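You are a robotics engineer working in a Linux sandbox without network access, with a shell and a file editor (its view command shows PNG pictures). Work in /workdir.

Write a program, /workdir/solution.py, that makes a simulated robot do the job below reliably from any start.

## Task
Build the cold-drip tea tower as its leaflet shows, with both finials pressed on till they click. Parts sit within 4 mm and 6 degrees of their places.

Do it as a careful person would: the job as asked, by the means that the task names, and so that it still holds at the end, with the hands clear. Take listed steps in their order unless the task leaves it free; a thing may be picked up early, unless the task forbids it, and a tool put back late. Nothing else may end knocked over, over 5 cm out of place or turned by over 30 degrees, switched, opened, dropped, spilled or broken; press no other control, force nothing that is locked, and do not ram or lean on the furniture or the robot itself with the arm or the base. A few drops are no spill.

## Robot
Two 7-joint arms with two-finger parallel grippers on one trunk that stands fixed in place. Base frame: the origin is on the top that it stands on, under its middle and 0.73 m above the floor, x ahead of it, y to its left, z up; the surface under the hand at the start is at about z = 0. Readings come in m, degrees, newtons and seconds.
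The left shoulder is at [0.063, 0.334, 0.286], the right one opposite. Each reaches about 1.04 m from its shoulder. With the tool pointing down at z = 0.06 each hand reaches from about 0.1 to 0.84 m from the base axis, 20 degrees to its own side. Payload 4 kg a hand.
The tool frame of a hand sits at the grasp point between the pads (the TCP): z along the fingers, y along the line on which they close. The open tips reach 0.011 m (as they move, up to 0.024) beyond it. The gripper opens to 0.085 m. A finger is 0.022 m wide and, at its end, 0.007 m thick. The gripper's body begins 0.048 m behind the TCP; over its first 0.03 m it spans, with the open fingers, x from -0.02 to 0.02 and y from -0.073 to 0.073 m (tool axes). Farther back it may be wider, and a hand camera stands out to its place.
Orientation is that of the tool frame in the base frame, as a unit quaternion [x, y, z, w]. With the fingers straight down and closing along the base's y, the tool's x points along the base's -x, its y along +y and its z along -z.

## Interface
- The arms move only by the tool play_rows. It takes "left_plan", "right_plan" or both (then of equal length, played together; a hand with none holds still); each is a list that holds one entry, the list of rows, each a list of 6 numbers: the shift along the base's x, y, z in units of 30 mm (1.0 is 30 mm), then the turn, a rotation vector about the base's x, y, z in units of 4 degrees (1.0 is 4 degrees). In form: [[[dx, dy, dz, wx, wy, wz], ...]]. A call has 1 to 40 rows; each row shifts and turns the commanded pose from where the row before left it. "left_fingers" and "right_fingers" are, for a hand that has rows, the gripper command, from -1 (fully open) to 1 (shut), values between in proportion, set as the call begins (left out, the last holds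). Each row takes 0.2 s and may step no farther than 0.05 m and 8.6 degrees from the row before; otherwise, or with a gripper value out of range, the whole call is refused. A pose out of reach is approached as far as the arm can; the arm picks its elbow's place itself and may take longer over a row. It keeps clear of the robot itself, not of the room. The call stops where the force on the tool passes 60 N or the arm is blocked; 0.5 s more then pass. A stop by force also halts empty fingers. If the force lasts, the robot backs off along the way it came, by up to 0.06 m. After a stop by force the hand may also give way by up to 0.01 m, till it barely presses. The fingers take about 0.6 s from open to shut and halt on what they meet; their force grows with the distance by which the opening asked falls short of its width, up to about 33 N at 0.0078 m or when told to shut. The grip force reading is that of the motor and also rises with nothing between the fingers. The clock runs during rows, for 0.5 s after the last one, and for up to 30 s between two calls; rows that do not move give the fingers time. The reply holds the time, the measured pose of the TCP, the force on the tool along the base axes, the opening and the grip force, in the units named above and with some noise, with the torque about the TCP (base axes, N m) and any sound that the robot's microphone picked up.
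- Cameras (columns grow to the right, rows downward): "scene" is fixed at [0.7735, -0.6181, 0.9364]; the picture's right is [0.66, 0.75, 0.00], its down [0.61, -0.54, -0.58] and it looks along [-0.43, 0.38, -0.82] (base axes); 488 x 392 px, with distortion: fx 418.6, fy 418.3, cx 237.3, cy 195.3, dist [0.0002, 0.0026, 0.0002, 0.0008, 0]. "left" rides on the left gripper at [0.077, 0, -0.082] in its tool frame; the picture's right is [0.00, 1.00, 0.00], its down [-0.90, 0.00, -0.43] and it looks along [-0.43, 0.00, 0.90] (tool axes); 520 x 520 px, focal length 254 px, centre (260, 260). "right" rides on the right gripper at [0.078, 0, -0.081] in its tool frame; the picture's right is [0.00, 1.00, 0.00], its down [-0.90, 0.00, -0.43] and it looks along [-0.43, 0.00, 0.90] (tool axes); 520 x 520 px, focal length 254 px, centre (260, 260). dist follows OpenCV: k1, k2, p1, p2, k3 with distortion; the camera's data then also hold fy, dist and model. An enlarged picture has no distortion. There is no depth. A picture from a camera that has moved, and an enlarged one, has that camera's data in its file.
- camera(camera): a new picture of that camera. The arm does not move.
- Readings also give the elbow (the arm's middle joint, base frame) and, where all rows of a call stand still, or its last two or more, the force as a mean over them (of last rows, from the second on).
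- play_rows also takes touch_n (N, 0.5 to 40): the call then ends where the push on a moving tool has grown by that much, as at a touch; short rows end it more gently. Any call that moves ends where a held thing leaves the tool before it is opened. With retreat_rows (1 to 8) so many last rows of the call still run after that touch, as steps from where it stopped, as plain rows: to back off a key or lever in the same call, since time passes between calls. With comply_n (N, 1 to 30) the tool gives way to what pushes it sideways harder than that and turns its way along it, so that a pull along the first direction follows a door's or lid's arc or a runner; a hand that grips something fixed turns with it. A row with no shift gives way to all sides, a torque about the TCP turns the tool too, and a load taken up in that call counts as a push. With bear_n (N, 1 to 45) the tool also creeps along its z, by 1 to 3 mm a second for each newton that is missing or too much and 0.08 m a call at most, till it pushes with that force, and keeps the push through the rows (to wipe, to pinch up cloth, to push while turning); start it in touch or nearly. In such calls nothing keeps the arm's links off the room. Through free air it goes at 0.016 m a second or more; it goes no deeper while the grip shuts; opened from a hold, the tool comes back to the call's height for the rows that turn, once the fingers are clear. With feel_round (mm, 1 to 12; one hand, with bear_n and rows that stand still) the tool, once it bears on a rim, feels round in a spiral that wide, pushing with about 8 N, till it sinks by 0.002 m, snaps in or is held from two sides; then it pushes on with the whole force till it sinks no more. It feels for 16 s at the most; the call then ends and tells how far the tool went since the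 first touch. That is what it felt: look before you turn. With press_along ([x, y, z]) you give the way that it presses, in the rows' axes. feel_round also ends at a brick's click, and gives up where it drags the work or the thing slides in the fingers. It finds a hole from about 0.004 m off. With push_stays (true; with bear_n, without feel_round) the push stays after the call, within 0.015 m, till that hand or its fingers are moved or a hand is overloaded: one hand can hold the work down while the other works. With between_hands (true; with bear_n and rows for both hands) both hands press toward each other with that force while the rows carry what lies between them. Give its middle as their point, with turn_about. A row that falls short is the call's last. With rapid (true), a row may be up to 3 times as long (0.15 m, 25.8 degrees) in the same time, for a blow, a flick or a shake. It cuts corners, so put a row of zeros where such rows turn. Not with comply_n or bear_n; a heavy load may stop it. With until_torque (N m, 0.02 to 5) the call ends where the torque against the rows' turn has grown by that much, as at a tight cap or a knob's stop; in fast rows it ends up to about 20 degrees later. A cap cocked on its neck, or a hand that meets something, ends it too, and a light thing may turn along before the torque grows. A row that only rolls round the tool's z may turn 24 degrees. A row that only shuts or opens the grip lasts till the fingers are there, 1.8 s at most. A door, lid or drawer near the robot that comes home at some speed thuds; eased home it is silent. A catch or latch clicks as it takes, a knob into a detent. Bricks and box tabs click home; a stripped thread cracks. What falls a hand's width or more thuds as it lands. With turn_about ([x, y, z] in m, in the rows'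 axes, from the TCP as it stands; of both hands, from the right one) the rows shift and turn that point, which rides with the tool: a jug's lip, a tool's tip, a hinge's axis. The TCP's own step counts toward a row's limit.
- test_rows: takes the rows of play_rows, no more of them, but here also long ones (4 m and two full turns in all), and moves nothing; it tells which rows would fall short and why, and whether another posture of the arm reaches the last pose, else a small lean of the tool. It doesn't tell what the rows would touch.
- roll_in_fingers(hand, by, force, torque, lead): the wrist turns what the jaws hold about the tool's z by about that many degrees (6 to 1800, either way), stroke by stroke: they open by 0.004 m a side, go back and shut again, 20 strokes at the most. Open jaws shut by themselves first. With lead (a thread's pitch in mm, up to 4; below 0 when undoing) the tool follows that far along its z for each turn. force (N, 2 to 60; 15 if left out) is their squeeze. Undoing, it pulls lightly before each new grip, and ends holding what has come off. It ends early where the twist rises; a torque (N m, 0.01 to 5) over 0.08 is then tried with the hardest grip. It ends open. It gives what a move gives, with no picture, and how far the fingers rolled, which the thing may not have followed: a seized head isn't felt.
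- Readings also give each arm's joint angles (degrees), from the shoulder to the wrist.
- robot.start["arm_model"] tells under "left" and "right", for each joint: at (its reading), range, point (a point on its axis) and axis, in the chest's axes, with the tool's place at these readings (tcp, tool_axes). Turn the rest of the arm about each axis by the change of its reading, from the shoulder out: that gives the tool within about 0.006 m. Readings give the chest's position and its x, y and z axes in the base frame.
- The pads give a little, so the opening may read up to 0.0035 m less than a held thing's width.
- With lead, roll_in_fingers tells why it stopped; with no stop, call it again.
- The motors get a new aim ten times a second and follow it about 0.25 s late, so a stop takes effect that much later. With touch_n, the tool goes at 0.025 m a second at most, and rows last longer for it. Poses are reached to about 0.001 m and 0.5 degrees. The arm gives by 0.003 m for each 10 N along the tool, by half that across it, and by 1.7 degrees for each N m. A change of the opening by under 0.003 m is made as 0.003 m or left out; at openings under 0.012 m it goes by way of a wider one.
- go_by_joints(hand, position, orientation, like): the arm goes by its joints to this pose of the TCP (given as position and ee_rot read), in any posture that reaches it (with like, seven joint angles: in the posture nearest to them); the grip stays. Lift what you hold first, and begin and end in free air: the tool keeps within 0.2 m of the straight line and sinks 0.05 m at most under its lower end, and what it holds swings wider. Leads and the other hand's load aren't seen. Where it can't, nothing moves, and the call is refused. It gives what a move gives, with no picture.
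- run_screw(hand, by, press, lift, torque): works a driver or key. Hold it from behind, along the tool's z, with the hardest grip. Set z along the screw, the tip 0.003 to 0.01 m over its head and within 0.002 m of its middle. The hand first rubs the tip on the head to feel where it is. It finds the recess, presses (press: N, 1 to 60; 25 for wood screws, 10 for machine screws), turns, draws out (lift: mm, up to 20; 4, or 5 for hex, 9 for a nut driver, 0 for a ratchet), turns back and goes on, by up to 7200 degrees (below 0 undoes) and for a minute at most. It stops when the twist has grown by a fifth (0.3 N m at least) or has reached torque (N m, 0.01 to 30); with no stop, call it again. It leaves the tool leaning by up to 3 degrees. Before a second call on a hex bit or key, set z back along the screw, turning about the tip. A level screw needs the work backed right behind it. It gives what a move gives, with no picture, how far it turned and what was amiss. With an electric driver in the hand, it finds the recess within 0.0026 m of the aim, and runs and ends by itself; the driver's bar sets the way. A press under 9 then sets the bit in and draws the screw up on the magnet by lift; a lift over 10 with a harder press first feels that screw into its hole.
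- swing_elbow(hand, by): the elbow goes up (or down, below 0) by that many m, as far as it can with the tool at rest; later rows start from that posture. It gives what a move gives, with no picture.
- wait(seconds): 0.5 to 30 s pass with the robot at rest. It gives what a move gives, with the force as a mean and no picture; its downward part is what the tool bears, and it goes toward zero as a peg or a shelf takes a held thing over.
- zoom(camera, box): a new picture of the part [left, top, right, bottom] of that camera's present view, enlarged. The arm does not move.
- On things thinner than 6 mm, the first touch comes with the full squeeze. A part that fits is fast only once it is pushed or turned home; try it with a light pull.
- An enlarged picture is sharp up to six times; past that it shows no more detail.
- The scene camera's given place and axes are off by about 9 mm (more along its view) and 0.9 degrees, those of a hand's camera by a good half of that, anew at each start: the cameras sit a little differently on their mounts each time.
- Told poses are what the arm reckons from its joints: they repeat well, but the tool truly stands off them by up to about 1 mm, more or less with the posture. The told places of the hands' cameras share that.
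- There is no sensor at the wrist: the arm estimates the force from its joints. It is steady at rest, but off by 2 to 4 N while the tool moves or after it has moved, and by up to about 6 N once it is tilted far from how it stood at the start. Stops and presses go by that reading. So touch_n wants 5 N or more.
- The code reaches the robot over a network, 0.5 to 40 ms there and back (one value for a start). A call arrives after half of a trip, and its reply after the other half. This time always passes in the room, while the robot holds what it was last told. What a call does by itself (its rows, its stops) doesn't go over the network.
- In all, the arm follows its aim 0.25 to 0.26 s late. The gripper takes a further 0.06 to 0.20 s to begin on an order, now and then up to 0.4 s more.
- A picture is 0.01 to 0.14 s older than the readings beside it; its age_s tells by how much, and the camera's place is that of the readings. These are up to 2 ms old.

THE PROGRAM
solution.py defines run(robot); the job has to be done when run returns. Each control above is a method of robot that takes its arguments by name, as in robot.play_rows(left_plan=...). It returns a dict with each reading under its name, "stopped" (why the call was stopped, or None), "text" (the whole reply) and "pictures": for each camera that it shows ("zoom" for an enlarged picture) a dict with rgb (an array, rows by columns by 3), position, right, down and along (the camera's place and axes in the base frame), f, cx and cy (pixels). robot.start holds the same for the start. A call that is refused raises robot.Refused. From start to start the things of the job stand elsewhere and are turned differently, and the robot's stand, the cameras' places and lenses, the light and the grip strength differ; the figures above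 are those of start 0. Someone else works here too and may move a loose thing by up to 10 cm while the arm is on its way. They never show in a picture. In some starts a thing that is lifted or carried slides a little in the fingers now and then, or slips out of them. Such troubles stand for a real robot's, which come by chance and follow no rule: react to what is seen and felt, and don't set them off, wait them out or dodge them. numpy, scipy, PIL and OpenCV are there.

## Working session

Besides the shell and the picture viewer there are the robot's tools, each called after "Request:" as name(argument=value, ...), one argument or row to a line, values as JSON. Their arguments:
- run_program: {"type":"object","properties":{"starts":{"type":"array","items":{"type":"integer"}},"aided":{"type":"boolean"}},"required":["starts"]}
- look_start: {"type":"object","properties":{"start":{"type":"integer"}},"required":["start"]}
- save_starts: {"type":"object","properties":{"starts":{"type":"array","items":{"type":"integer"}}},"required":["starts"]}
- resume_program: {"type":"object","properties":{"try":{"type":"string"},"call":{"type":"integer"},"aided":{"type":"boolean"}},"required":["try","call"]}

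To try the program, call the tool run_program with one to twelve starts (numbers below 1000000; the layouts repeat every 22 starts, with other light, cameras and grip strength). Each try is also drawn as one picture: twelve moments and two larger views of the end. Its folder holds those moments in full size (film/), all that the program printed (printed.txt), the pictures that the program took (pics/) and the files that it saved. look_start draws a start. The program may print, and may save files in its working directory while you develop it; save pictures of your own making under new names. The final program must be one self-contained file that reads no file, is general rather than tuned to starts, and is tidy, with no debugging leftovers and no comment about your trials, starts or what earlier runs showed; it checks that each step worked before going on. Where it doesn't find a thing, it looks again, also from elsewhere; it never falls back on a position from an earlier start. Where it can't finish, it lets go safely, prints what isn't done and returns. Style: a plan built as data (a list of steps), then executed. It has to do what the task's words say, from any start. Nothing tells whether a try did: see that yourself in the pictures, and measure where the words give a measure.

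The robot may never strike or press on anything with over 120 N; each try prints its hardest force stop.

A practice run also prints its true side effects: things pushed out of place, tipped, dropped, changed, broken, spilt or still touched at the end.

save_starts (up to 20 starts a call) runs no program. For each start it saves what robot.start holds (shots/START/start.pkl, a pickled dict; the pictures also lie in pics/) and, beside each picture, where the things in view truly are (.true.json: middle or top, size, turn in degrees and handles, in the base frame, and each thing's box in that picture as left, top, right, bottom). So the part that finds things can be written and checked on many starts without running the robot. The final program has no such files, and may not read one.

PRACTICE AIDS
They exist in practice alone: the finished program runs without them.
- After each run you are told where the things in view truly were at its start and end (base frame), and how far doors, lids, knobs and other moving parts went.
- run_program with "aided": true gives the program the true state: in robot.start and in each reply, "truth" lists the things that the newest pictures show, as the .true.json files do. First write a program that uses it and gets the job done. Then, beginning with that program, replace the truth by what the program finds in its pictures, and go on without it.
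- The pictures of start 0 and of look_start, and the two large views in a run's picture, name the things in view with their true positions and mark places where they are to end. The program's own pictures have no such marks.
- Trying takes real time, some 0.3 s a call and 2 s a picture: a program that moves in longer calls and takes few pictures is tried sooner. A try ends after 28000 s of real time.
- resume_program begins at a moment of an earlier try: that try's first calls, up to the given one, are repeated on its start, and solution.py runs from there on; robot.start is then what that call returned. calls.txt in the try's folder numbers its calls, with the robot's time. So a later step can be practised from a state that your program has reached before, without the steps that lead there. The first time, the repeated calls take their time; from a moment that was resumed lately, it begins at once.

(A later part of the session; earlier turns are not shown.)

```bash
cd /workdir/dev; cat src/40_bench* src/50_view*
```

```text
# ---------------------------------------------------------------- the bench and what stands on it

TABLE_DEPTH = 800
LOOSE_HEIGHT = 130                # nothing loose stands taller than this


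def carpet(height):
    """A block over the whole table."""
    return Block(frame_at([0, 0, height - 500]), (3000, 3000, 500))


@dataclass
class Bench:
    """What is known of the table and of the things on it."""
    arms: list
    edge: np.ndarray = None       # on the table's front edge, x along it, y away from the wall
    leaflet: Thing = None
    base: Thing = None
    holders: list = field(default_factory=list)
    loose: list = field(default_factory=list)
    built: dict = field(default_factory=dict)

    def fixtures(self):
        """The blocks of what stands fast on the table."""
        blocks = MAST + [block for arm in self.arms for block in arm.pedestal()]
        if self.leaflet:
            length, width, _ = LEAFLET.slab
            blocks.append(box(self.leaflet.frame, [0, 0, -14], (length + 6, width + 8, 20)))
            blocks.append(box(frame_at(self.leaflet.foot, self.leaflet.heading), [90, 0, -10], (35, width, 130)))
        return blocks

    def bounds(self):
        """The blocks of the wall and of the stretch of the table that holds other people's things."""
        if self.edge is None:
            return []
        return [box(self.edge, [0, -TABLE_DEPTH - 215, 500], (2000, 200, 1000)),
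                box(self.edge, [-1000, -430, 40], (840, 250, 40))]

    def on_table(self, points, margin=0):
        """Whether each point is over the stretch of the table that belongs to the job."""
        along, out, _ = np.moveaxis(within(self.edge, points), -1, 0)
        return (np.abs(along - 340) < 480 - margin) & (np.abs(out + TABLE_DEPTH / 2) < TABLE_DEPTH / 2 - margin)

    def tower(self):
        return [self.base, *self.built.values()]

    def things(self):
        return [thing for thing in [*self.tower(), *self.holders, *self.loose] if thing]

    def other(self, arm):
        return next(a for a in self.arms if a is not arm)

    def park_pose(self, arm):
        """Where an idle arm waits: the left one beside the table, the right one over the leaflet."""
        along = 0 if self.edge is None else heading_of(self.edge[:3, 0])
        return arm.from_polar([380, along + (65 if arm.name == "left" else 14), 430, 0, 0])

    def obstacles(self, arm, without=None, parked=True):
        """All that an arm has to keep clear of, but for the table top."""
        other = self.other(arm)
        return (self.fixtures() + self.bounds() + other.blocks(self.park_pose(other) if parked else other.pose)
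                + [block for thing in self.things() if thing is not without for block in thing.blocks()])

    def supports(self, step):
        """The parts that take the part of a step, by the x of their places."""
        if step.on is BASE:
            return {0: self.base}
        return {done.x: thing for done, thing in self.built.items() if done.kind is step.on and step.x in (0, done.x)}

    def seat(self, step):
        """Where the part of a step has to go, as the parts under it stand."""
        supports = self.supports(step)
        feet = np.array([thing.foot + self.base.frame[:3, 0] * (step.x - x) for x, thing in supports.items()])
        heading = self.base.heading
        if len(supports) == 2:
            heading = heading_of(supports[PEG_X].foot - supports[-PEG_X].foot)
        return frame_at([*feet.mean(0)[:2], step.z], heading)


# ---------------------------------------------------------------- choosing grasps and paths

TILTS = (0, -15, 15, -30, 30, -42)


def ready_opening(kind):
    """How far the fingers open to reach round a part and to let go of it."""
    return min(FULL_OPENING, kind.width + 18)


def lift_height(thing):
    """How far over its grasp the hand is clear of a part, and the part of its holder."""
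    if not thing.upright:
        return 50
    return max(thing.kind.height - thing.kind.grip_low + 22, 60)


def grasps(thing, any_way=False):
    """The hand poses that take hold of a part; with any_way, also those that only serve to shift it."""
    kind, tip = thing.kind, finger_tip(thing.kind.width)
    headings = thing.heading + np.arange(0, 360, 180)
    if not kind.slab and (thing.upright or any_way and kind is FINIAL):
        headings = np.arange(0, 360, 15)
    poses = []
    for heading, tilt in itertools.product(headings, TILTS + (45, -56, 56) * any_way):
        aside = np.clip(tilt / 7.5, -4, 4)
        cosine, side_drop = np.cos(np.radians(tilt)), (11 - abs(aside)) * abs(np.sin(np.radians(tilt)))
        if thing.upright:
            depth = 6
            point = thing.foot + UP * (kind.grip_low + depth * cosine + side_drop)
        else:
            point = thing.foot + thing.axis * kind.grip_lying
            depth = min((point[2] - 2 - side_drop) / cosine, 15)
        poses.append(pose_with([aside, 0, tip - depth], point, heading, tilt))
    return np.array(poses)


def upright_tilt(grip):
    """The hand's tilt at which a part, held so, stands upright."""
    return np.degrees(np.arctan2(-grip[0, 2], -grip[2, 2]))


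def placements(kind, grip, seat):
    """The hand poses that put a part, held so, upright on a seat."""
    if kind.slab:
        along = heading_of(seat[:3, 0]) + np.degrees(np.arcsin(grip[1, 0] * np.sign(grip[0, 0])))
        headings = (along, along + 180)
    else:
        headings = heading_of(seat[:3, 0]) + np.arange(0, 360, 15)
    return np.array([pose_with(grip[:3, 3], seat[:3, 3], heading, upright_tilt(grip)) for heading in headings])


def awkwardness(arm, poses, opening, rise, blocks):
    """A cost for working at each pose and up to a height over it; infinite where that can't be done."""
    column = np.stack([raised(poses, height) for height in np.linspace(0, rise, 4)], 1)
    room = arm.joint_room(column).min(1)
    cost = np.full(len(poses), np.inf)
    able = np.flatnonzero(room > 0)
    if len(able):
        gap = arm.clearance(column[able].reshape(-1, 5), opening, blocks).reshape(len(able), -1).min(1)
        gap = np.minimum(gap, arm.clearance(poses[able], opening, [carpet(0)]) + 8)
        _, lift, *_, twist = arm.posture(poses[able])[0].T
        cost[able] = np.where(gap < 2.5, np.inf, 20 / np.clip(gap, 2.5, 30) + 8 / (np.minimum(room[able], 30) + 2)
                              + (twist / 130) ** 2 + (np.minimum(lift - 10, 0) / 20) ** 2)
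    return cost


def placement_costs(bench, arm, thing, grip, seat):
    poses = placements(thing.kind, grip, seat)
    if abs(poses[0, 4]) > 92:
        return poses, np.full(len(poses), np.inf)
    rise = max(thing.kind.plunge + 35, lift_height(Thing(thing.kind, seat)) - 10)
    costs = awkwardness(arm, poses, ready_opening(thing.kind), rise, bench.obstacles(arm, thing))
    return poses, costs + (poses[:, 4] / 60) ** 2


def holds(bench, thing, any_way=False):
    """The holds (cost, arm, grasp) that can be taken on a part, the best first."""
    found, poses = [], grasps(thing, any_way)
    for arm in bench.arms:
        costs = awkwardness(arm, poses, ready_opening(thing.kind), lift_height(thing), bench.obstacles(arm, thing))
        costs += (poses[:, 4] / (20 if thing.upright or any_way else 200)) ** 2
        found += [(cost, arm, pose) for cost, pose in zip(costs, poses) if np.isfinite(cost)]
    return sorted(found, key=lambda hold: hold[0])


def best_way(bench, things, seat):
    """The best way (cost, thing, arm, grasp) to take one of these parts and put it on a seat, or None."""
    found, onward = [], {}
    for thing in things:
        for cost, arm, pose in holds(bench, thing):
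            grip = np.linalg.inv(tool_frame(pose)) @ thing.frame
            key = thing, arm, round(upright_tilt(grip))
            if key not in onward:
                onward[key] = placement_costs(bench, arm, thing, grip, seat)[1].min()
            if np.isfinite(onward[key]):
                found.append((cost + onward[key], thing, arm, pose))
    return min(found, key=lambda way: way[0], default=None)


def free_spots(bench, arm, thing, grasp):
    """Hand poses that put a part, taken by this grasp, down on a free piece of the table; the roomiest first."""
    spots = GRID[::8, ::8][bench.on_table(GRID[::8, ::8], 60)]
    blocks = bench.obstacles(arm, thing)
    room = np.min([block.distance(spots + UP * 40) for block in blocks], axis=0) - thing.kind.radius
    worth = np.minimum(room, 110) - 0.15 * np.linalg.norm(spots - thing.foot, axis=1)
    hold = np.linalg.inv(frame_at(thing.middle * [1, 1, 0], grasp[3])) @ tool_frame(grasp)
    for spot in spots[[i for i in np.argsort(-worth)[:60] if room[i] > 15]]:
        poses = np.array([pose_of(frame_at(spot, heading) @ hold) for heading in range(0, 360, 30)])
        costs = awkwardness(arm, poses, ready_opening(thing.kind), lift_height(thing), blocks)
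        yield from poses[[i for i in np.argsort(costs)[:4] if costs[i] < 4]]


def vantage(bench, arm, point, turn, tilt, distance, clear_of):
    """A pose, over a height and as near as can be to the wished one, from which the camera sees a point."""
    wishes = np.array(list(itertools.product(range(-100, 101, 25), range(-30, 31, 15), (0, 50, 100))))
    bearing = heading_of(point - arm.shoulder)
    poses = np.array([pose_with([60, 0, distance + back - 82], point, bearing + a, b) for a, b, back in wishes])
    costs = awkwardness(arm, poses, arm.opening, 0, bench.obstacles(arm) + [carpet(clear_of)])
    costs += (((wishes - [turn, tilt, 0]) / [25, 15, 60]) ** 2).sum(1) + np.where(poses[:, 0] > -20, 0, np.inf)
    if np.isinf(costs.min()):
        raise NoPath(f"the {arm.name} hand cannot look there")
    return poses[costs.argmin()]


def route(arm, goal, opening, blocks):
    """Poses, a row apart, that lead the arm and its load clear of the blocks to a goal."""
    start, end = arm.polar(arm.pose), arm.polar(goal)
    blocks = blocks + [carpet(0)]
    ends = np.array([arm.pose, goal])
    elbows = np.array([arm.chain(arm.joints)[0][3], arm.posture(goal)[1]])
    gaps, rooms = arm.clearance(ends, opening, blocks, elbows, True), arm.joint_room(ends)

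    def over(corner, z):
        """The corner, raised towards z as far as the arm can follow."""
        for height in np.arange(max(z, corner[2]), corner[2], -20):
            if arm.joint_room(arm.from_polar([*corner[:2], height, *corner[3:]])) > 0:
                return np.array([*corner[:2], height, *corner[3:]])
        return corner

    def candidates():
        cruise = min(start[2], end[2])
        if np.linalg.norm(goal[:2] - arm.pose[:2]) > 70:
            cruise = max(cruise, LOOSE_HEIGHT + 40 + (arm.held.kind.grip_low if arm.held else 0))
        else:
            yield [start, end]
        for z in range(int(cruise), 520, 40):
            yield [start, over(start, z), over(end, z), end]
        chance = np.random.default_rng(0)
        for _ in range(400):
            z = chance.uniform(250, 520)
            vias = [(start + (end - start) * t) * [0, 1, 0, 1, chance.uniform()]
                    + [chance.uniform(250, 600), chance.normal(0, 12), z, chance.normal(0, 30), 0]
                    for t in sorted(chance.uniform(0, 1, chance.integers(1, 3)))]
            yield [start, over(start, z * chance.uniform(0.3, 1)), *vias, over(end, z * chance.uniform(0.3, 1)), end]

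    for wanted in (30, 14):
        for corners in candidates():
            fine = arm.sweep(corners, 14, 4)
            if arm.joint_room(fine).min() < min(0, rooms.min() - 1):
                continue
            away = np.linalg.norm(fine[:, None, :3] - ends[:, :3], axis=2)
            needed = np.minimum((gaps - 1.5 + 0.12 * np.maximum(away - 50, 0)).min(1), wanted)
            if (arm.clearance(fine[::3], opening, blocks, None, True) < needed[::3]).any():
                continue
            elbows = arm.follow(fine)
            if elbows is not None and (arm.clearance(fine, opening, blocks, elbows, True) >= needed).all():
                legs = [arm.sweep([a, b]) for a, b in itertools.pairwise(corners) if np.abs(a - b).max() > 0.01]
                return np.vstack(legs or [goal[None]])
    raise NoPath(f"no clear path for the {arm.name} hand")

# ---------------------------------------------------------------- pictures

class View:
    """A picture from a hand's camera, with the place of that hand."""

    def __init__(self, picture, arm):
        self.arm, self.tool = arm, arm.frame
        self.fingers = finger_blocks(arm.frame, arm.opening)
        self.load = arm.held.blocks() if arm.held else []
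        self.rgb = np.asarray(picture["rgb"], np.float32)
        self.focal, self.centre = picture["f"], np.array([picture["cx"], picture["cy"]]) - 0.5
        self.told = np.eye(4)
        self.told[:3, :3] = Rotation.from_matrix(
            np.column_stack([picture["right"], picture["down"], picture["along"]])).as_matrix()
        self.told[:3, 3] = 1000 * np.array(picture["position"])

    @property
    def frame(self):
        return self.told @ self.arm.mount

    @property
    def eye(self):
        return self.frame[:3, 3]

    def project(self, points):
        local = within(self.frame, points)
        return local[..., :2] / np.maximum(local[..., 2:], 1) * self.focal + self.centre

    def shows(self, pixels, margin=0):
        return ((pixels > margin) & (pixels < np.array(self.rgb.shape[1::-1]) - 1 - margin)).all(-1)

    def sample(self, image, points):
        """An image of this view, read where a table of points shows."""
        pixels = self.project(points).astype(np.float32)
        return cv2.remap(image, pixels, None, cv2.INTER_LINEAR, borderMode=cv2.BORDER_REPLICATE)


# ---------------------------------------------------------------- fitting outlines to edges

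def outline(kind, eye):
    """Points on the edges of a part as seen from the eye, and the edges' directions, in its own frame."""
    lines, points, directions = [], [], []
    spacing = np.clip(kind.radius / 6, 1.5, 4)
    if kind.slab:
        length, width, height = kind.slab
        corners = np.array([[length, width, 0], [-length, width, 0], [-length, -width, 0], [length, -width, 0]])
        for a, b in zip(corners, np.roll(corners, 1, 0)):
            lines += [(a, b), (a + UP * height, b + UP * height), (a, a + UP * height)]
    tiers = [(*low, *high, 0) for low, high in itertools.pairwise(kind.profile) if high[1] > low[1]]
    for r0, z0, r1, z1, x in tiers + [(r, kind.slab[2], r, top, x) for r, top, x in kind.pegs]:
        out = eye - [x, 0, z0]
        cosine = (r0 + (r1 - r0) * out[2] / (z1 - z0)) / max(np.hypot(*out[:2]), 1e-6)
        if abs(cosine) < 0.95:
            for side in level(heading_of(out) + np.degrees(np.arccos(cosine)) * np.array([-1, 1])):
                lines.append((side * r0 + [x, 0, z0], side * r1 + [x, 0, z1]))
    for a, b in lines:
        count = round(np.linalg.norm(b - a) / spacing)
        points += [a + (b - a) * (i + 0.5) / count for i in range(count)]
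        directions += [unit(b - a)] * count
    for radius, *place in kind.rings:
        count = max(16, round(2 * np.pi * radius / spacing))
        points += list(circle(radius, *place, count=count))
        directions += list(np.cross(UP, circle(1, 0, count=count)))
    return np.array(points), np.array(directions)


def visible_outline(thing, eye, blocks):
    """The points and directions of a thing's outline that neither it nor the blocks hide."""
    points, directions = outline(thing.kind, within(thing.frame, eye))
    points, directions = placed(thing.frame, points), directions @ thing.frame[:3, :3].T
    hidden = points[:, 2] < -1
    for block in thing.blocks(min) if thing.kind.tint != "glass" else []:
        hidden |= block.hides(eye, points, -0.1)
    for block in blocks:
        hidden |= block.hides(eye, points, 0.6)
    return points[~hidden], directions[~hidden]


@dataclass
class Edges:
    """For points on an outline: the edges that a picture shows across it."""
    points: np.ndarray
    across: np.ndarray        # square to the outline and to the line of sight
    pixel: np.ndarray         # the size of a pixel at the point
    offsets: np.ndarray       # how far across the strongest few edges lie
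    strengths: np.ndarray     # from 0 for grain to 1 for a plain edge

    @staticmethod
    def joined(parts):
        return Edges(*(np.concatenate(column) for column in zip(*(vars(part).values() for part in parts))))

    def lever(self, pivot):
        """How far each point moves across for a shift and for a turn about the pivot."""
        return np.hstack([self.across, np.radians(np.cross(self.points - pivot, self.across))])

    def match(self, moved, tolerance):
        """How well each edge meets its point, once the points have moved across by so much."""
        width = np.hypot(tolerance, 0.6 * self.pixel)[:, None]
        return self.strengths * np.exp(-0.5 * ((self.offsets - moved[..., None]) / width) ** 2)


def find_edges(view, thing, blocks, reach, few=4):
    """Look for edges across a thing's outline, up to a distance; None if too little of it shows."""
    hand = view.fingers + view.load * (thing is not view.arm.held)
    points, directions = visible_outline(thing, view.eye, blocks + hand)
    shown = view.shows(view.project(points), 3)
    if shown.sum() < 8:
        return None
    points, directions = points[shown], directions[shown]
    across = unit(np.cross(directions, points - view.eye))
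    pixel = within(view.frame, points)[:, 2] / view.focal
    step = 0.6 * np.median(pixel)
    blur = max(1.7, min(reach / 12, 0.8) / step)
    side = int(reach / step + 2 * blur + 2)
    line = points[:, None] + across[:, None] * (step * np.arange(-side, side + 1))[:, None]
    colours = np.mean([view.sample(view.rgb, line + directions[:, None] * along * max(step, 0.25))
                       for along in (-3, -1.5, 0, 1.5, 3)], axis=0)
    slope = np.linalg.norm(gaussian_filter1d(colours, blur, axis=1, order=1, mode="nearest"), axis=2)
    left, middle, right = slope[:, :-2], slope[:, 1:-1], slope[:, 2:]
    places = np.arange(1 - side, side) + (left - right) / np.minimum(2 * (left + right - 2 * middle), -1e-9)
    grain = (0.4 + 0.008 * colours.mean(2)[:, 1:-1]) / blur * 1.5
    rival = maximum_filter1d(middle, 2 * int(3.5 * blur) + 1, axis=1) + 1e-6
    strengths = (middle > left) * (middle >= right) * middle ** 2 / (middle ** 2 + grain ** 2) * np.sqrt(middle / rival)
    best = np.argsort(-strengths, axis=1)[:, :few]
    return Edges(points, across, pixel, np.take_along_axis(np.clip(places, -side, side), best, 1) * step,
                 np.take_along_axis(strengths, best, 1))


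def settle(edges, lever, change, tolerances):
    """The change, in units of its own spread, that draws the points onto the edges nearest to them."""
    rows = np.arange(len(lever))
    for tolerance in tolerances:
        match = edges.match(lever @ change, tolerance)
        best = match.argmax(1)
        weights = match[rows, best] / (0.5 ** 2 + edges.pixel ** 2)
        change = np.linalg.solve((lever.T * weights) @ lever + np.eye(len(change)),
                                 (lever.T * weights) @ edges.offsets[rows, best])
    return change


def moved(frame, pivot, change):
    """The frame after a shift and a turn about the pivot, both along the base's axes."""
    return frame_at(pivot) @ nudged(np.eye(4), change) @ frame_at(-pivot) @ frame


def fit(views, things, freedoms, blocks):
    """Move things as one till their outlines meet the edges in the views; how well they then do, from 0 to 1.

    Each row of freedoms is a shift and a turn by which the things may be off.
    """
    freedoms, kind = np.array(freedoms, float), things[0].kind
    shifts, turns = np.linalg.norm(freedoms.reshape(-1, 2, 3), axis=2).T
    size = (shifts + np.radians(turns) * max(kind.radius, kind.height / 2)).max()
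    for reach in (size + 1, min(size, 3), 1.5):
        found = [find_edges(view, thing, blocks + solid_blocks(t for t in things if t is not thing), reach)
                 for thing in things for view in views]
        if not any(found):
            return 0.0
        edges, pivot = Edges.joined(filter(None, found)), things[0].middle
        lever = edges.lever(pivot) @ freedoms.T
        tolerance, change = max(reach / 7, 0.3), np.zeros(len(freedoms))
        if reach > size:
            guesses = qmc.Halton(len(freedoms), seed=0).random(min(13 ** len(freedoms), 2000)) * 2 - 1
            some = np.linspace(0, len(lever) - 1, min(len(lever), 300)).astype(int)
            fewer = Edges(*(column[some] for column in vars(edges).values()))
            change = guesses[fewer.match(guesses @ lever[some].T, tolerance).max(2).sum(1).argmax()]
        change = settle(edges, lever, change, np.geomspace(tolerance, max(tolerance / 2, 0.25), 6))
        for thing in things:
            thing.frame = moved(thing.frame, pivot, change @ freedoms)
    return edges.match(lever @ change, 0.4).max(1).sum() / (len(lever) + 5)


def sliding(reach, turn=0):
    """The freedoms of a thing that stays on its level."""
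    return [[reach, 0, 0, 0, 0, 0], [0, reach, 0, 0, 0, 0]] + [[0, 0, 0, 0, 0, turn]] * bool(turn)


def fit_loose(views, thing, reach, blocks):
    """Fit a part that rests on the table or a holder; one that lies is tried either way round."""
    if thing.upright:
        return fit(views, [thing], sliding(reach, reach * 0.7 * bool(thing.kind.slab)), blocks)
    tries = [Thing(thing.kind, moved(thing.frame, thing.middle, np.array([0, 0, 0, 0, 0, turn]))) for turn in (0, 180)]
    qualities = [fit(views, [t], sliding(reach, min(60 * reach / thing.kind.height, 20)), blocks) for t in tries]
    thing.frame = tries[np.argmax(qualities)].frame
    return max(qualities)


def calibrate(arm, views, thing, blocks):
    """Work out how the arm's camera truly sits from views of one thing; how well all then agrees."""
    spread = np.diag([6, 6, 6, 0.7, 0.7, 0.7])
    freedoms = np.array(sliding(15, 3))
    for reach in (16, 9, 5, 3, 2):
        found, levers = [], []
        for view in views:
            if edges := find_edges(view, thing, blocks, reach):
                own = -edges.lever(view.eye) @ np.kron(np.eye(2), view.frame[:3, :3]) @ spread
                found.append(edges)
                levers.append(np.hstack([own, edges.lever(thing.middle) @ freedoms.T]))
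        if not found:
            return 0.0
        edges, lever = Edges.joined(found), np.vstack(levers)
        change = settle(edges, lever, np.zeros(9), np.geomspace(reach / 2, reach / 6, 10))
        arm.mount = nudged(arm.mount, change[:6] @ spread)
        thing.frame = moved(thing.frame, thing.middle, change[6:] @ freedoms)
    return edges.match(lever @ change, 0.4).max(1).mean()
```

```bash
cd /workdir/dev; cat src/55_find* src/60_rig*
```

```text
# ---------------------------------------------------------------- finding things by their colour

# Brightness, red against green and green against blue, as logarithms against the table's, and their spreads.
SHADES = [
    ("table", (0, 0, 0), (0.15, 0.03, 0.045)),
    ("table", (-0.3, 0.05, 0.05), (0.2, 0.035, 0.05)),
    ("beech", (0.2, -0.06, -0.06), (0.08, 0.02, 0.03)),
    ("glass", (-0.14, -0.13, -0.13), (0.14, 0.06, 0.055)),
    ("slate", (-0.47, -0.2, -0.32), (0.18, 0.035, 0.04)),
    ("walnut", (-0.48, 0.17, 0.02), (0.24, 0.06, 0.12)),
    ("walnut", (-0.2, 0.04, -0.18), (0.16, 0.06, 0.08)),
    ("brass", (-0.2, 0.06, 0.55), (0.45, 0.15, 0.25)),
    ("leaves", (-0.92, -0.23, -0.13), (0.2, 0.06, 0.08)),
    ("paper", (0.35, -0.19, -0.3), (0.25, 0.04, 0.05)),
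    ("paper", (0.1, -0.17, -0.27), (0.3, 0.05, 0.06)),
    ("other", (-0.8, -0.1, -0.15), (0.6, 0.25, 0.25)),
]
TINTS = sorted({tint for tint, _, _ in SHADES})
CELL = 4
GRID = np.mgrid[-240:900:CELL, -760:520:CELL, :1][..., 0].transpose(1, 2, 0).astype(float)


def tint_shares(view, blocks):
    """For each pixel the share that each tint has in it; all zero where one of the blocks shows."""
    logs = np.log(cv2.GaussianBlur(view.rgb, None, 0.7) + 4)
    shades = np.dstack([logs.mean(2), logs[..., 0] - logs[..., 1], logs[..., 1] - logs[..., 2]])
    wooden = (np.abs(shades - [5.2, 0.3, 0.4]) < [0.85, 0.2, 0.2]).all(2)
    shares = np.zeros((*wooden.shape, len(TINTS)), np.float32)
    if wooden.any():
        shades -= np.median(shades[wooden], axis=0)
        for tint, mean, spread in SHADES:
            odds = np.exp(-0.5 * (((shades - mean) / spread) ** 2).sum(2)) / np.prod(spread) ** 0.7
            shares[..., TINTS.index(tint)] += odds + 1e-3 * (tint == "other")
        shares /= shares.sum(2, keepdims=True)
    pixels = (np.mgrid[:104, :104].T + 0.5) * len(wooden) / 104
    rays = unit(np.dstack([pixels - view.centre, np.full((104, 104), view.focal)])) @ view.frame[:3, :3].T
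    far = view.eye + rays * view.eye[2] / np.maximum(-rays[..., 2:], 0.1)
    hidden = np.any([block.hides(view.eye, far, 3) for block in view.fingers + view.load + blocks], axis=0)
    return shares * cv2.resize(1.0 - hidden, wooden.shape, interpolation=cv2.INTER_NEAREST)[..., None].astype("f4")


def probes(kind, lying):
    """Points in a part, with weights that sum to 1, and points just beside it, with weights that sum to -1."""
    if kind.slab:
        spread = np.array(list(itertools.product(np.linspace(-1, 1, 8), np.linspace(-1, 1, 8))))
        rim = spread[np.abs(spread).max(1) == 1]
        flat = np.vstack([spread * np.subtract(kind.slab[:2], 5), rim * np.add(kind.slab[:2], 8)])
        weights = np.append(np.full(len(spread), 1 / len(spread)), np.full(len(rim), -1 / len(rim)))
        return np.column_stack([flat, np.full(len(flat), kind.slab[2])]), weights
    heights = np.linspace(2 if lying or kind.tint == "glass" else max(kind.grip_low - 8, 2), kind.height - 2, 8)
    radii = np.interp(heights, *np.transpose(kind.profile)[::-1])
    weights = radii ** 2 / (radii @ radii)
    rings = [*zip(0.6 * radii, heights, weights), *zip(radii + 8, heights, -weights * (1 - 0.3 * lying))]
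    rings += [(3, -7, -0.15), (3, kind.height + 7, -0.15)] * lying
    return np.vstack([circle(r, z, count=8) for r, z, _ in rings]), np.repeat([ring[2] / 8 for ring in rings], 8)


class Survey:
    """What several views together show of the room over the table."""

    def __init__(self, views, blocks):
        self.views, self.blocks = views, blocks
        self.shares = [tint_shares(view, blocks) for view in views]
        self.layers = {}

    def layer(self, tint, z):
        """Over GRID, how much the views speak for a tint at a height: from -0.3 to 0.7, and 0 where unseen."""
        z = 8 * round(z / 8)
        if z not in self.layers:
            total = np.zeros((*GRID.shape[:2], len(TINTS)), np.float32)
            for view, shares in zip(self.views, self.shares):
                pixels = view.project(GRID + UP * z)
                shown = view.shows(pixels)
                columns, rows = np.round(pixels[shown]).astype(int).T
                total[shown] += shares[rows, columns]
            seen = total.sum(2, keepdims=True)
            self.layers[z] = (total - 0.3 * seen) / (seen + 1)
        return self.layers[z][..., TINTS.index(tint)]

    def table_edge(self):
        """The frame of the table's front edge, where the wood ends to the robot's left or ahead."""
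        wood = (self.layer("table", 0) + self.layer("beech", 0)).ravel()
        seen = wood != 0
        drops = []
        for heading in range(10, 120):
            strips = np.clip(GRID.reshape(-1, 3)[seen] @ level(heading) // CELL, 0, 160).astype(int)
            summed = np.cumsum(np.bincount(strips, wood[seen] + 0.1, 161))
            drops += [(2 * summed[i] - summed[i - 10] - summed[i + 10], heading, i + 1) for i in range(60, 150)]
        _, heading, strip = max(drops)
        return frame_at(level(heading) * strip * CELL, heading - 90)

    def candidates(self, kind, stance, allowed, few):
        """The few best places (score, thing) for a part that rests so, among the allowed cells of GRID."""
        lean, z = stance
        points, weights = probes(kind, lean != 0)
        span = 360 if lean else 180 if kind.slab else 1
        frames = [frame_at(UP * z - level(heading) * kind.height / 2 * (lean > 0), heading, lean)
                  for heading in np.arange(0, span, np.clip(450 / max(kind.radius, kind.height / 2), 3, 15))]
        scores = np.zeros((len(frames), *GRID.shape[:2]), np.float32)
        for score, frame in zip(scores, frames):
            for weight, point in zip(weights.tolist(), placed(frame, points)):
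                cells = np.round(point[:2] / CELL).astype(int)
                score += weight * np.roll(self.layer(kind.tint, point[2]), -cells, (0, 1))
        best, found = scores.max(0) * allowed, []
        while len(found) < few and best.max() > 0.08:
            cell = np.unravel_index(best.argmax(), best.shape)
            thing = Thing(kind, frame_at(GRID[cell]) @ frames[scores[:, cell[0], cell[1]].argmax()])
            found.append((best[cell], thing))
            best[np.linalg.norm(GRID - GRID[cell], axis=2) < max(30, 1.5 * min(kind.slab[:2] or [kind.radius]))] = 0
        return found

    def sharpest(self, point, few=7):
        """The few views that show a point the largest."""
        views = [view for view in self.views if view.shows(view.project(point), 10)
                 and not any(block.hides(view.eye, point) for block in view.fingers + self.blocks)]
        return sorted(views, key=lambda view: np.linalg.norm(view.eye - point))[:few]

    def find(self, kinds, allowed, known, stances):
        """As many parts of these kinds as the views plainly show in the allowed cells, apart from the known things."""
        rated, kinds, found = [], list(kinds), []
        for kind in dict.fromkeys(kinds):
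            for stance in kind.stances[stances]:
                for score, thing in self.candidates(kind, stance, allowed, kinds.count(kind) + 3):
                    quality = fit_loose(self.sharpest(thing.middle), thing, np.clip(kind.radius / 2, 8, 13), self.blocks)
                    if score > 0.15 and quality > 0.3:
                        rated.append((quality + score / 4, thing))
        for _, thing in sorted(rated, key=lambda pair: -pair[0]):
            if thing.kind in kinds and not any(overlap(thing, other) for other in known + found):
                kinds.remove(thing.kind)
                found.append(thing)
        return found


def overlap(a, b):
    """Whether two things would have to share their room; a holder may have parts in it."""
    if RACK in (a.kind, b.kind) and {a.kind, b.kind} & {WALNUT, BRASS, NEEDLE} or REST in (a.kind, b.kind):
        return False
    return any(block.distance(np.vstack([one.points, one.middle])).min() < -3
               for one, other in ((a, b), (b, a)) for block in other.blocks())

# ---------------------------------------------------------------- the robot's controls

PICTURE_SIZE = 520


class Rig:
    """The robot's controls in this program's units; it keeps the arms' readings up to date."""

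    def __init__(self, robot):
        self.robot = robot
        self.arms = [Arm(name, robot.start) for name in ("left", "right")]
        self.snaps = 0            # how often a push fit was heard to go home

    def call(self, control, **arguments):
        try:
            reply = getattr(self.robot, control)(**arguments)
        except self.robot.Refused as refusal:
            raise Setback(f"{control} was refused: {refusal}") from refusal
        self.snaps += "heard: snap" in reply["text"]
        for arm in self.arms:
            if arm.name + "_position" in reply:
                arm.read(reply)
        return reply

    def picture(self, arm, around=None):
        """A picture from a hand's camera, enlarged to just hold the points around, if given."""
        if around is None:
            return View(self.call("camera", camera=arm.name)["pictures"][arm.name], arm)
        local = within(arm.frame @ arm.camera @ arm.mount, around)
        pixels = np.clip(local[:, :2] / np.maximum(local[:, 2:], 1) * arm.focal + PICTURE_SIZE / 2, 0, PICTURE_SIZE)
        low, high = pixels.min(0), pixels.max(0)
        size = np.clip((high - low).max(), PICTURE_SIZE / 6, PICTURE_SIZE)
        corner = np.clip((low + high - size) / 2, 0, PICTURE_SIZE - size)
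        window = np.floor(corner).astype(int).tolist() + (np.floor(corner) + int(size)).astype(int).tolist()
        return View(self.call("zoom", camera=arm.name, box=window)["pictures"]["zoom"], arm)

    def play(self, arm, poses, opening=None, **options):
        """Play one row for each pose, forty to a call, till a call is stopped."""
        frames = np.array([arm.aim] + [tool_frame(pose) for pose in poses])
        turns = Rotation.from_matrix(frames[1:, :3, :3] @ frames[:-1, :3, :3].transpose(0, 2, 1))
        rows = np.hstack([np.diff(frames[:, :3, 3], axis=0) / 30, turns.as_rotvec(degrees=True) / 4])
        if opening is not None:
            options[arm.name + "_fingers"] = float(1 - 2 * opening / FULL_OPENING)
        for first in range(0, len(rows), 40):
            reply = self.call("play_rows", **{arm.name + "_plan": [rows[first:first + 40].tolist()]}, **options)
            if reply["stopped"] or "out of reach" in reply["text"] or "bear_n" in options:
                arm.aim = arm.frame
                return reply
        astray = np.linalg.norm(arm.frame[:3, 3] - frames[-1, :3, 3]) > 2 and "touch_n" not in options
        arm.aim = arm.frame if astray else frames[-1]
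        return reply

    def line(self, arm, goal, stride=30, **options):
        """Go straight to a pose near by."""
        start = pose_of(arm.aim)
        change = goal - start
        change[3] = wrap(change[3])
        rows = int(max(np.linalg.norm(change[:3]) / stride, np.linalg.norm(change[3:]) / 7)) + 1
        return self.play(arm, start + change * np.arange(1, rows + 1)[:, None] / rows, **options)

    def fingers(self, arm, opening):
        self.call("play_rows", **{arm.name + "_plan": [[[0] * 6]],
                                  arm.name + "_fingers": float(1 - 2 * opening / FULL_OPENING)})

    def unfold(self, arm, pose):
        """Go to a pose by the joints, into the posture with the elbow up."""
        reply = self.call("go_by_joints", hand=arm.name, position=(pose[:3] / 1000).tolist(),
                          orientation=Rotation.from_matrix(tool_axes(pose)).as_quat().tolist(),
                          like=arm.joint_angles(pose).tolist())
        arm.aim = arm.frame if reply["stopped"] else tool_frame(pose)
        return reply
```

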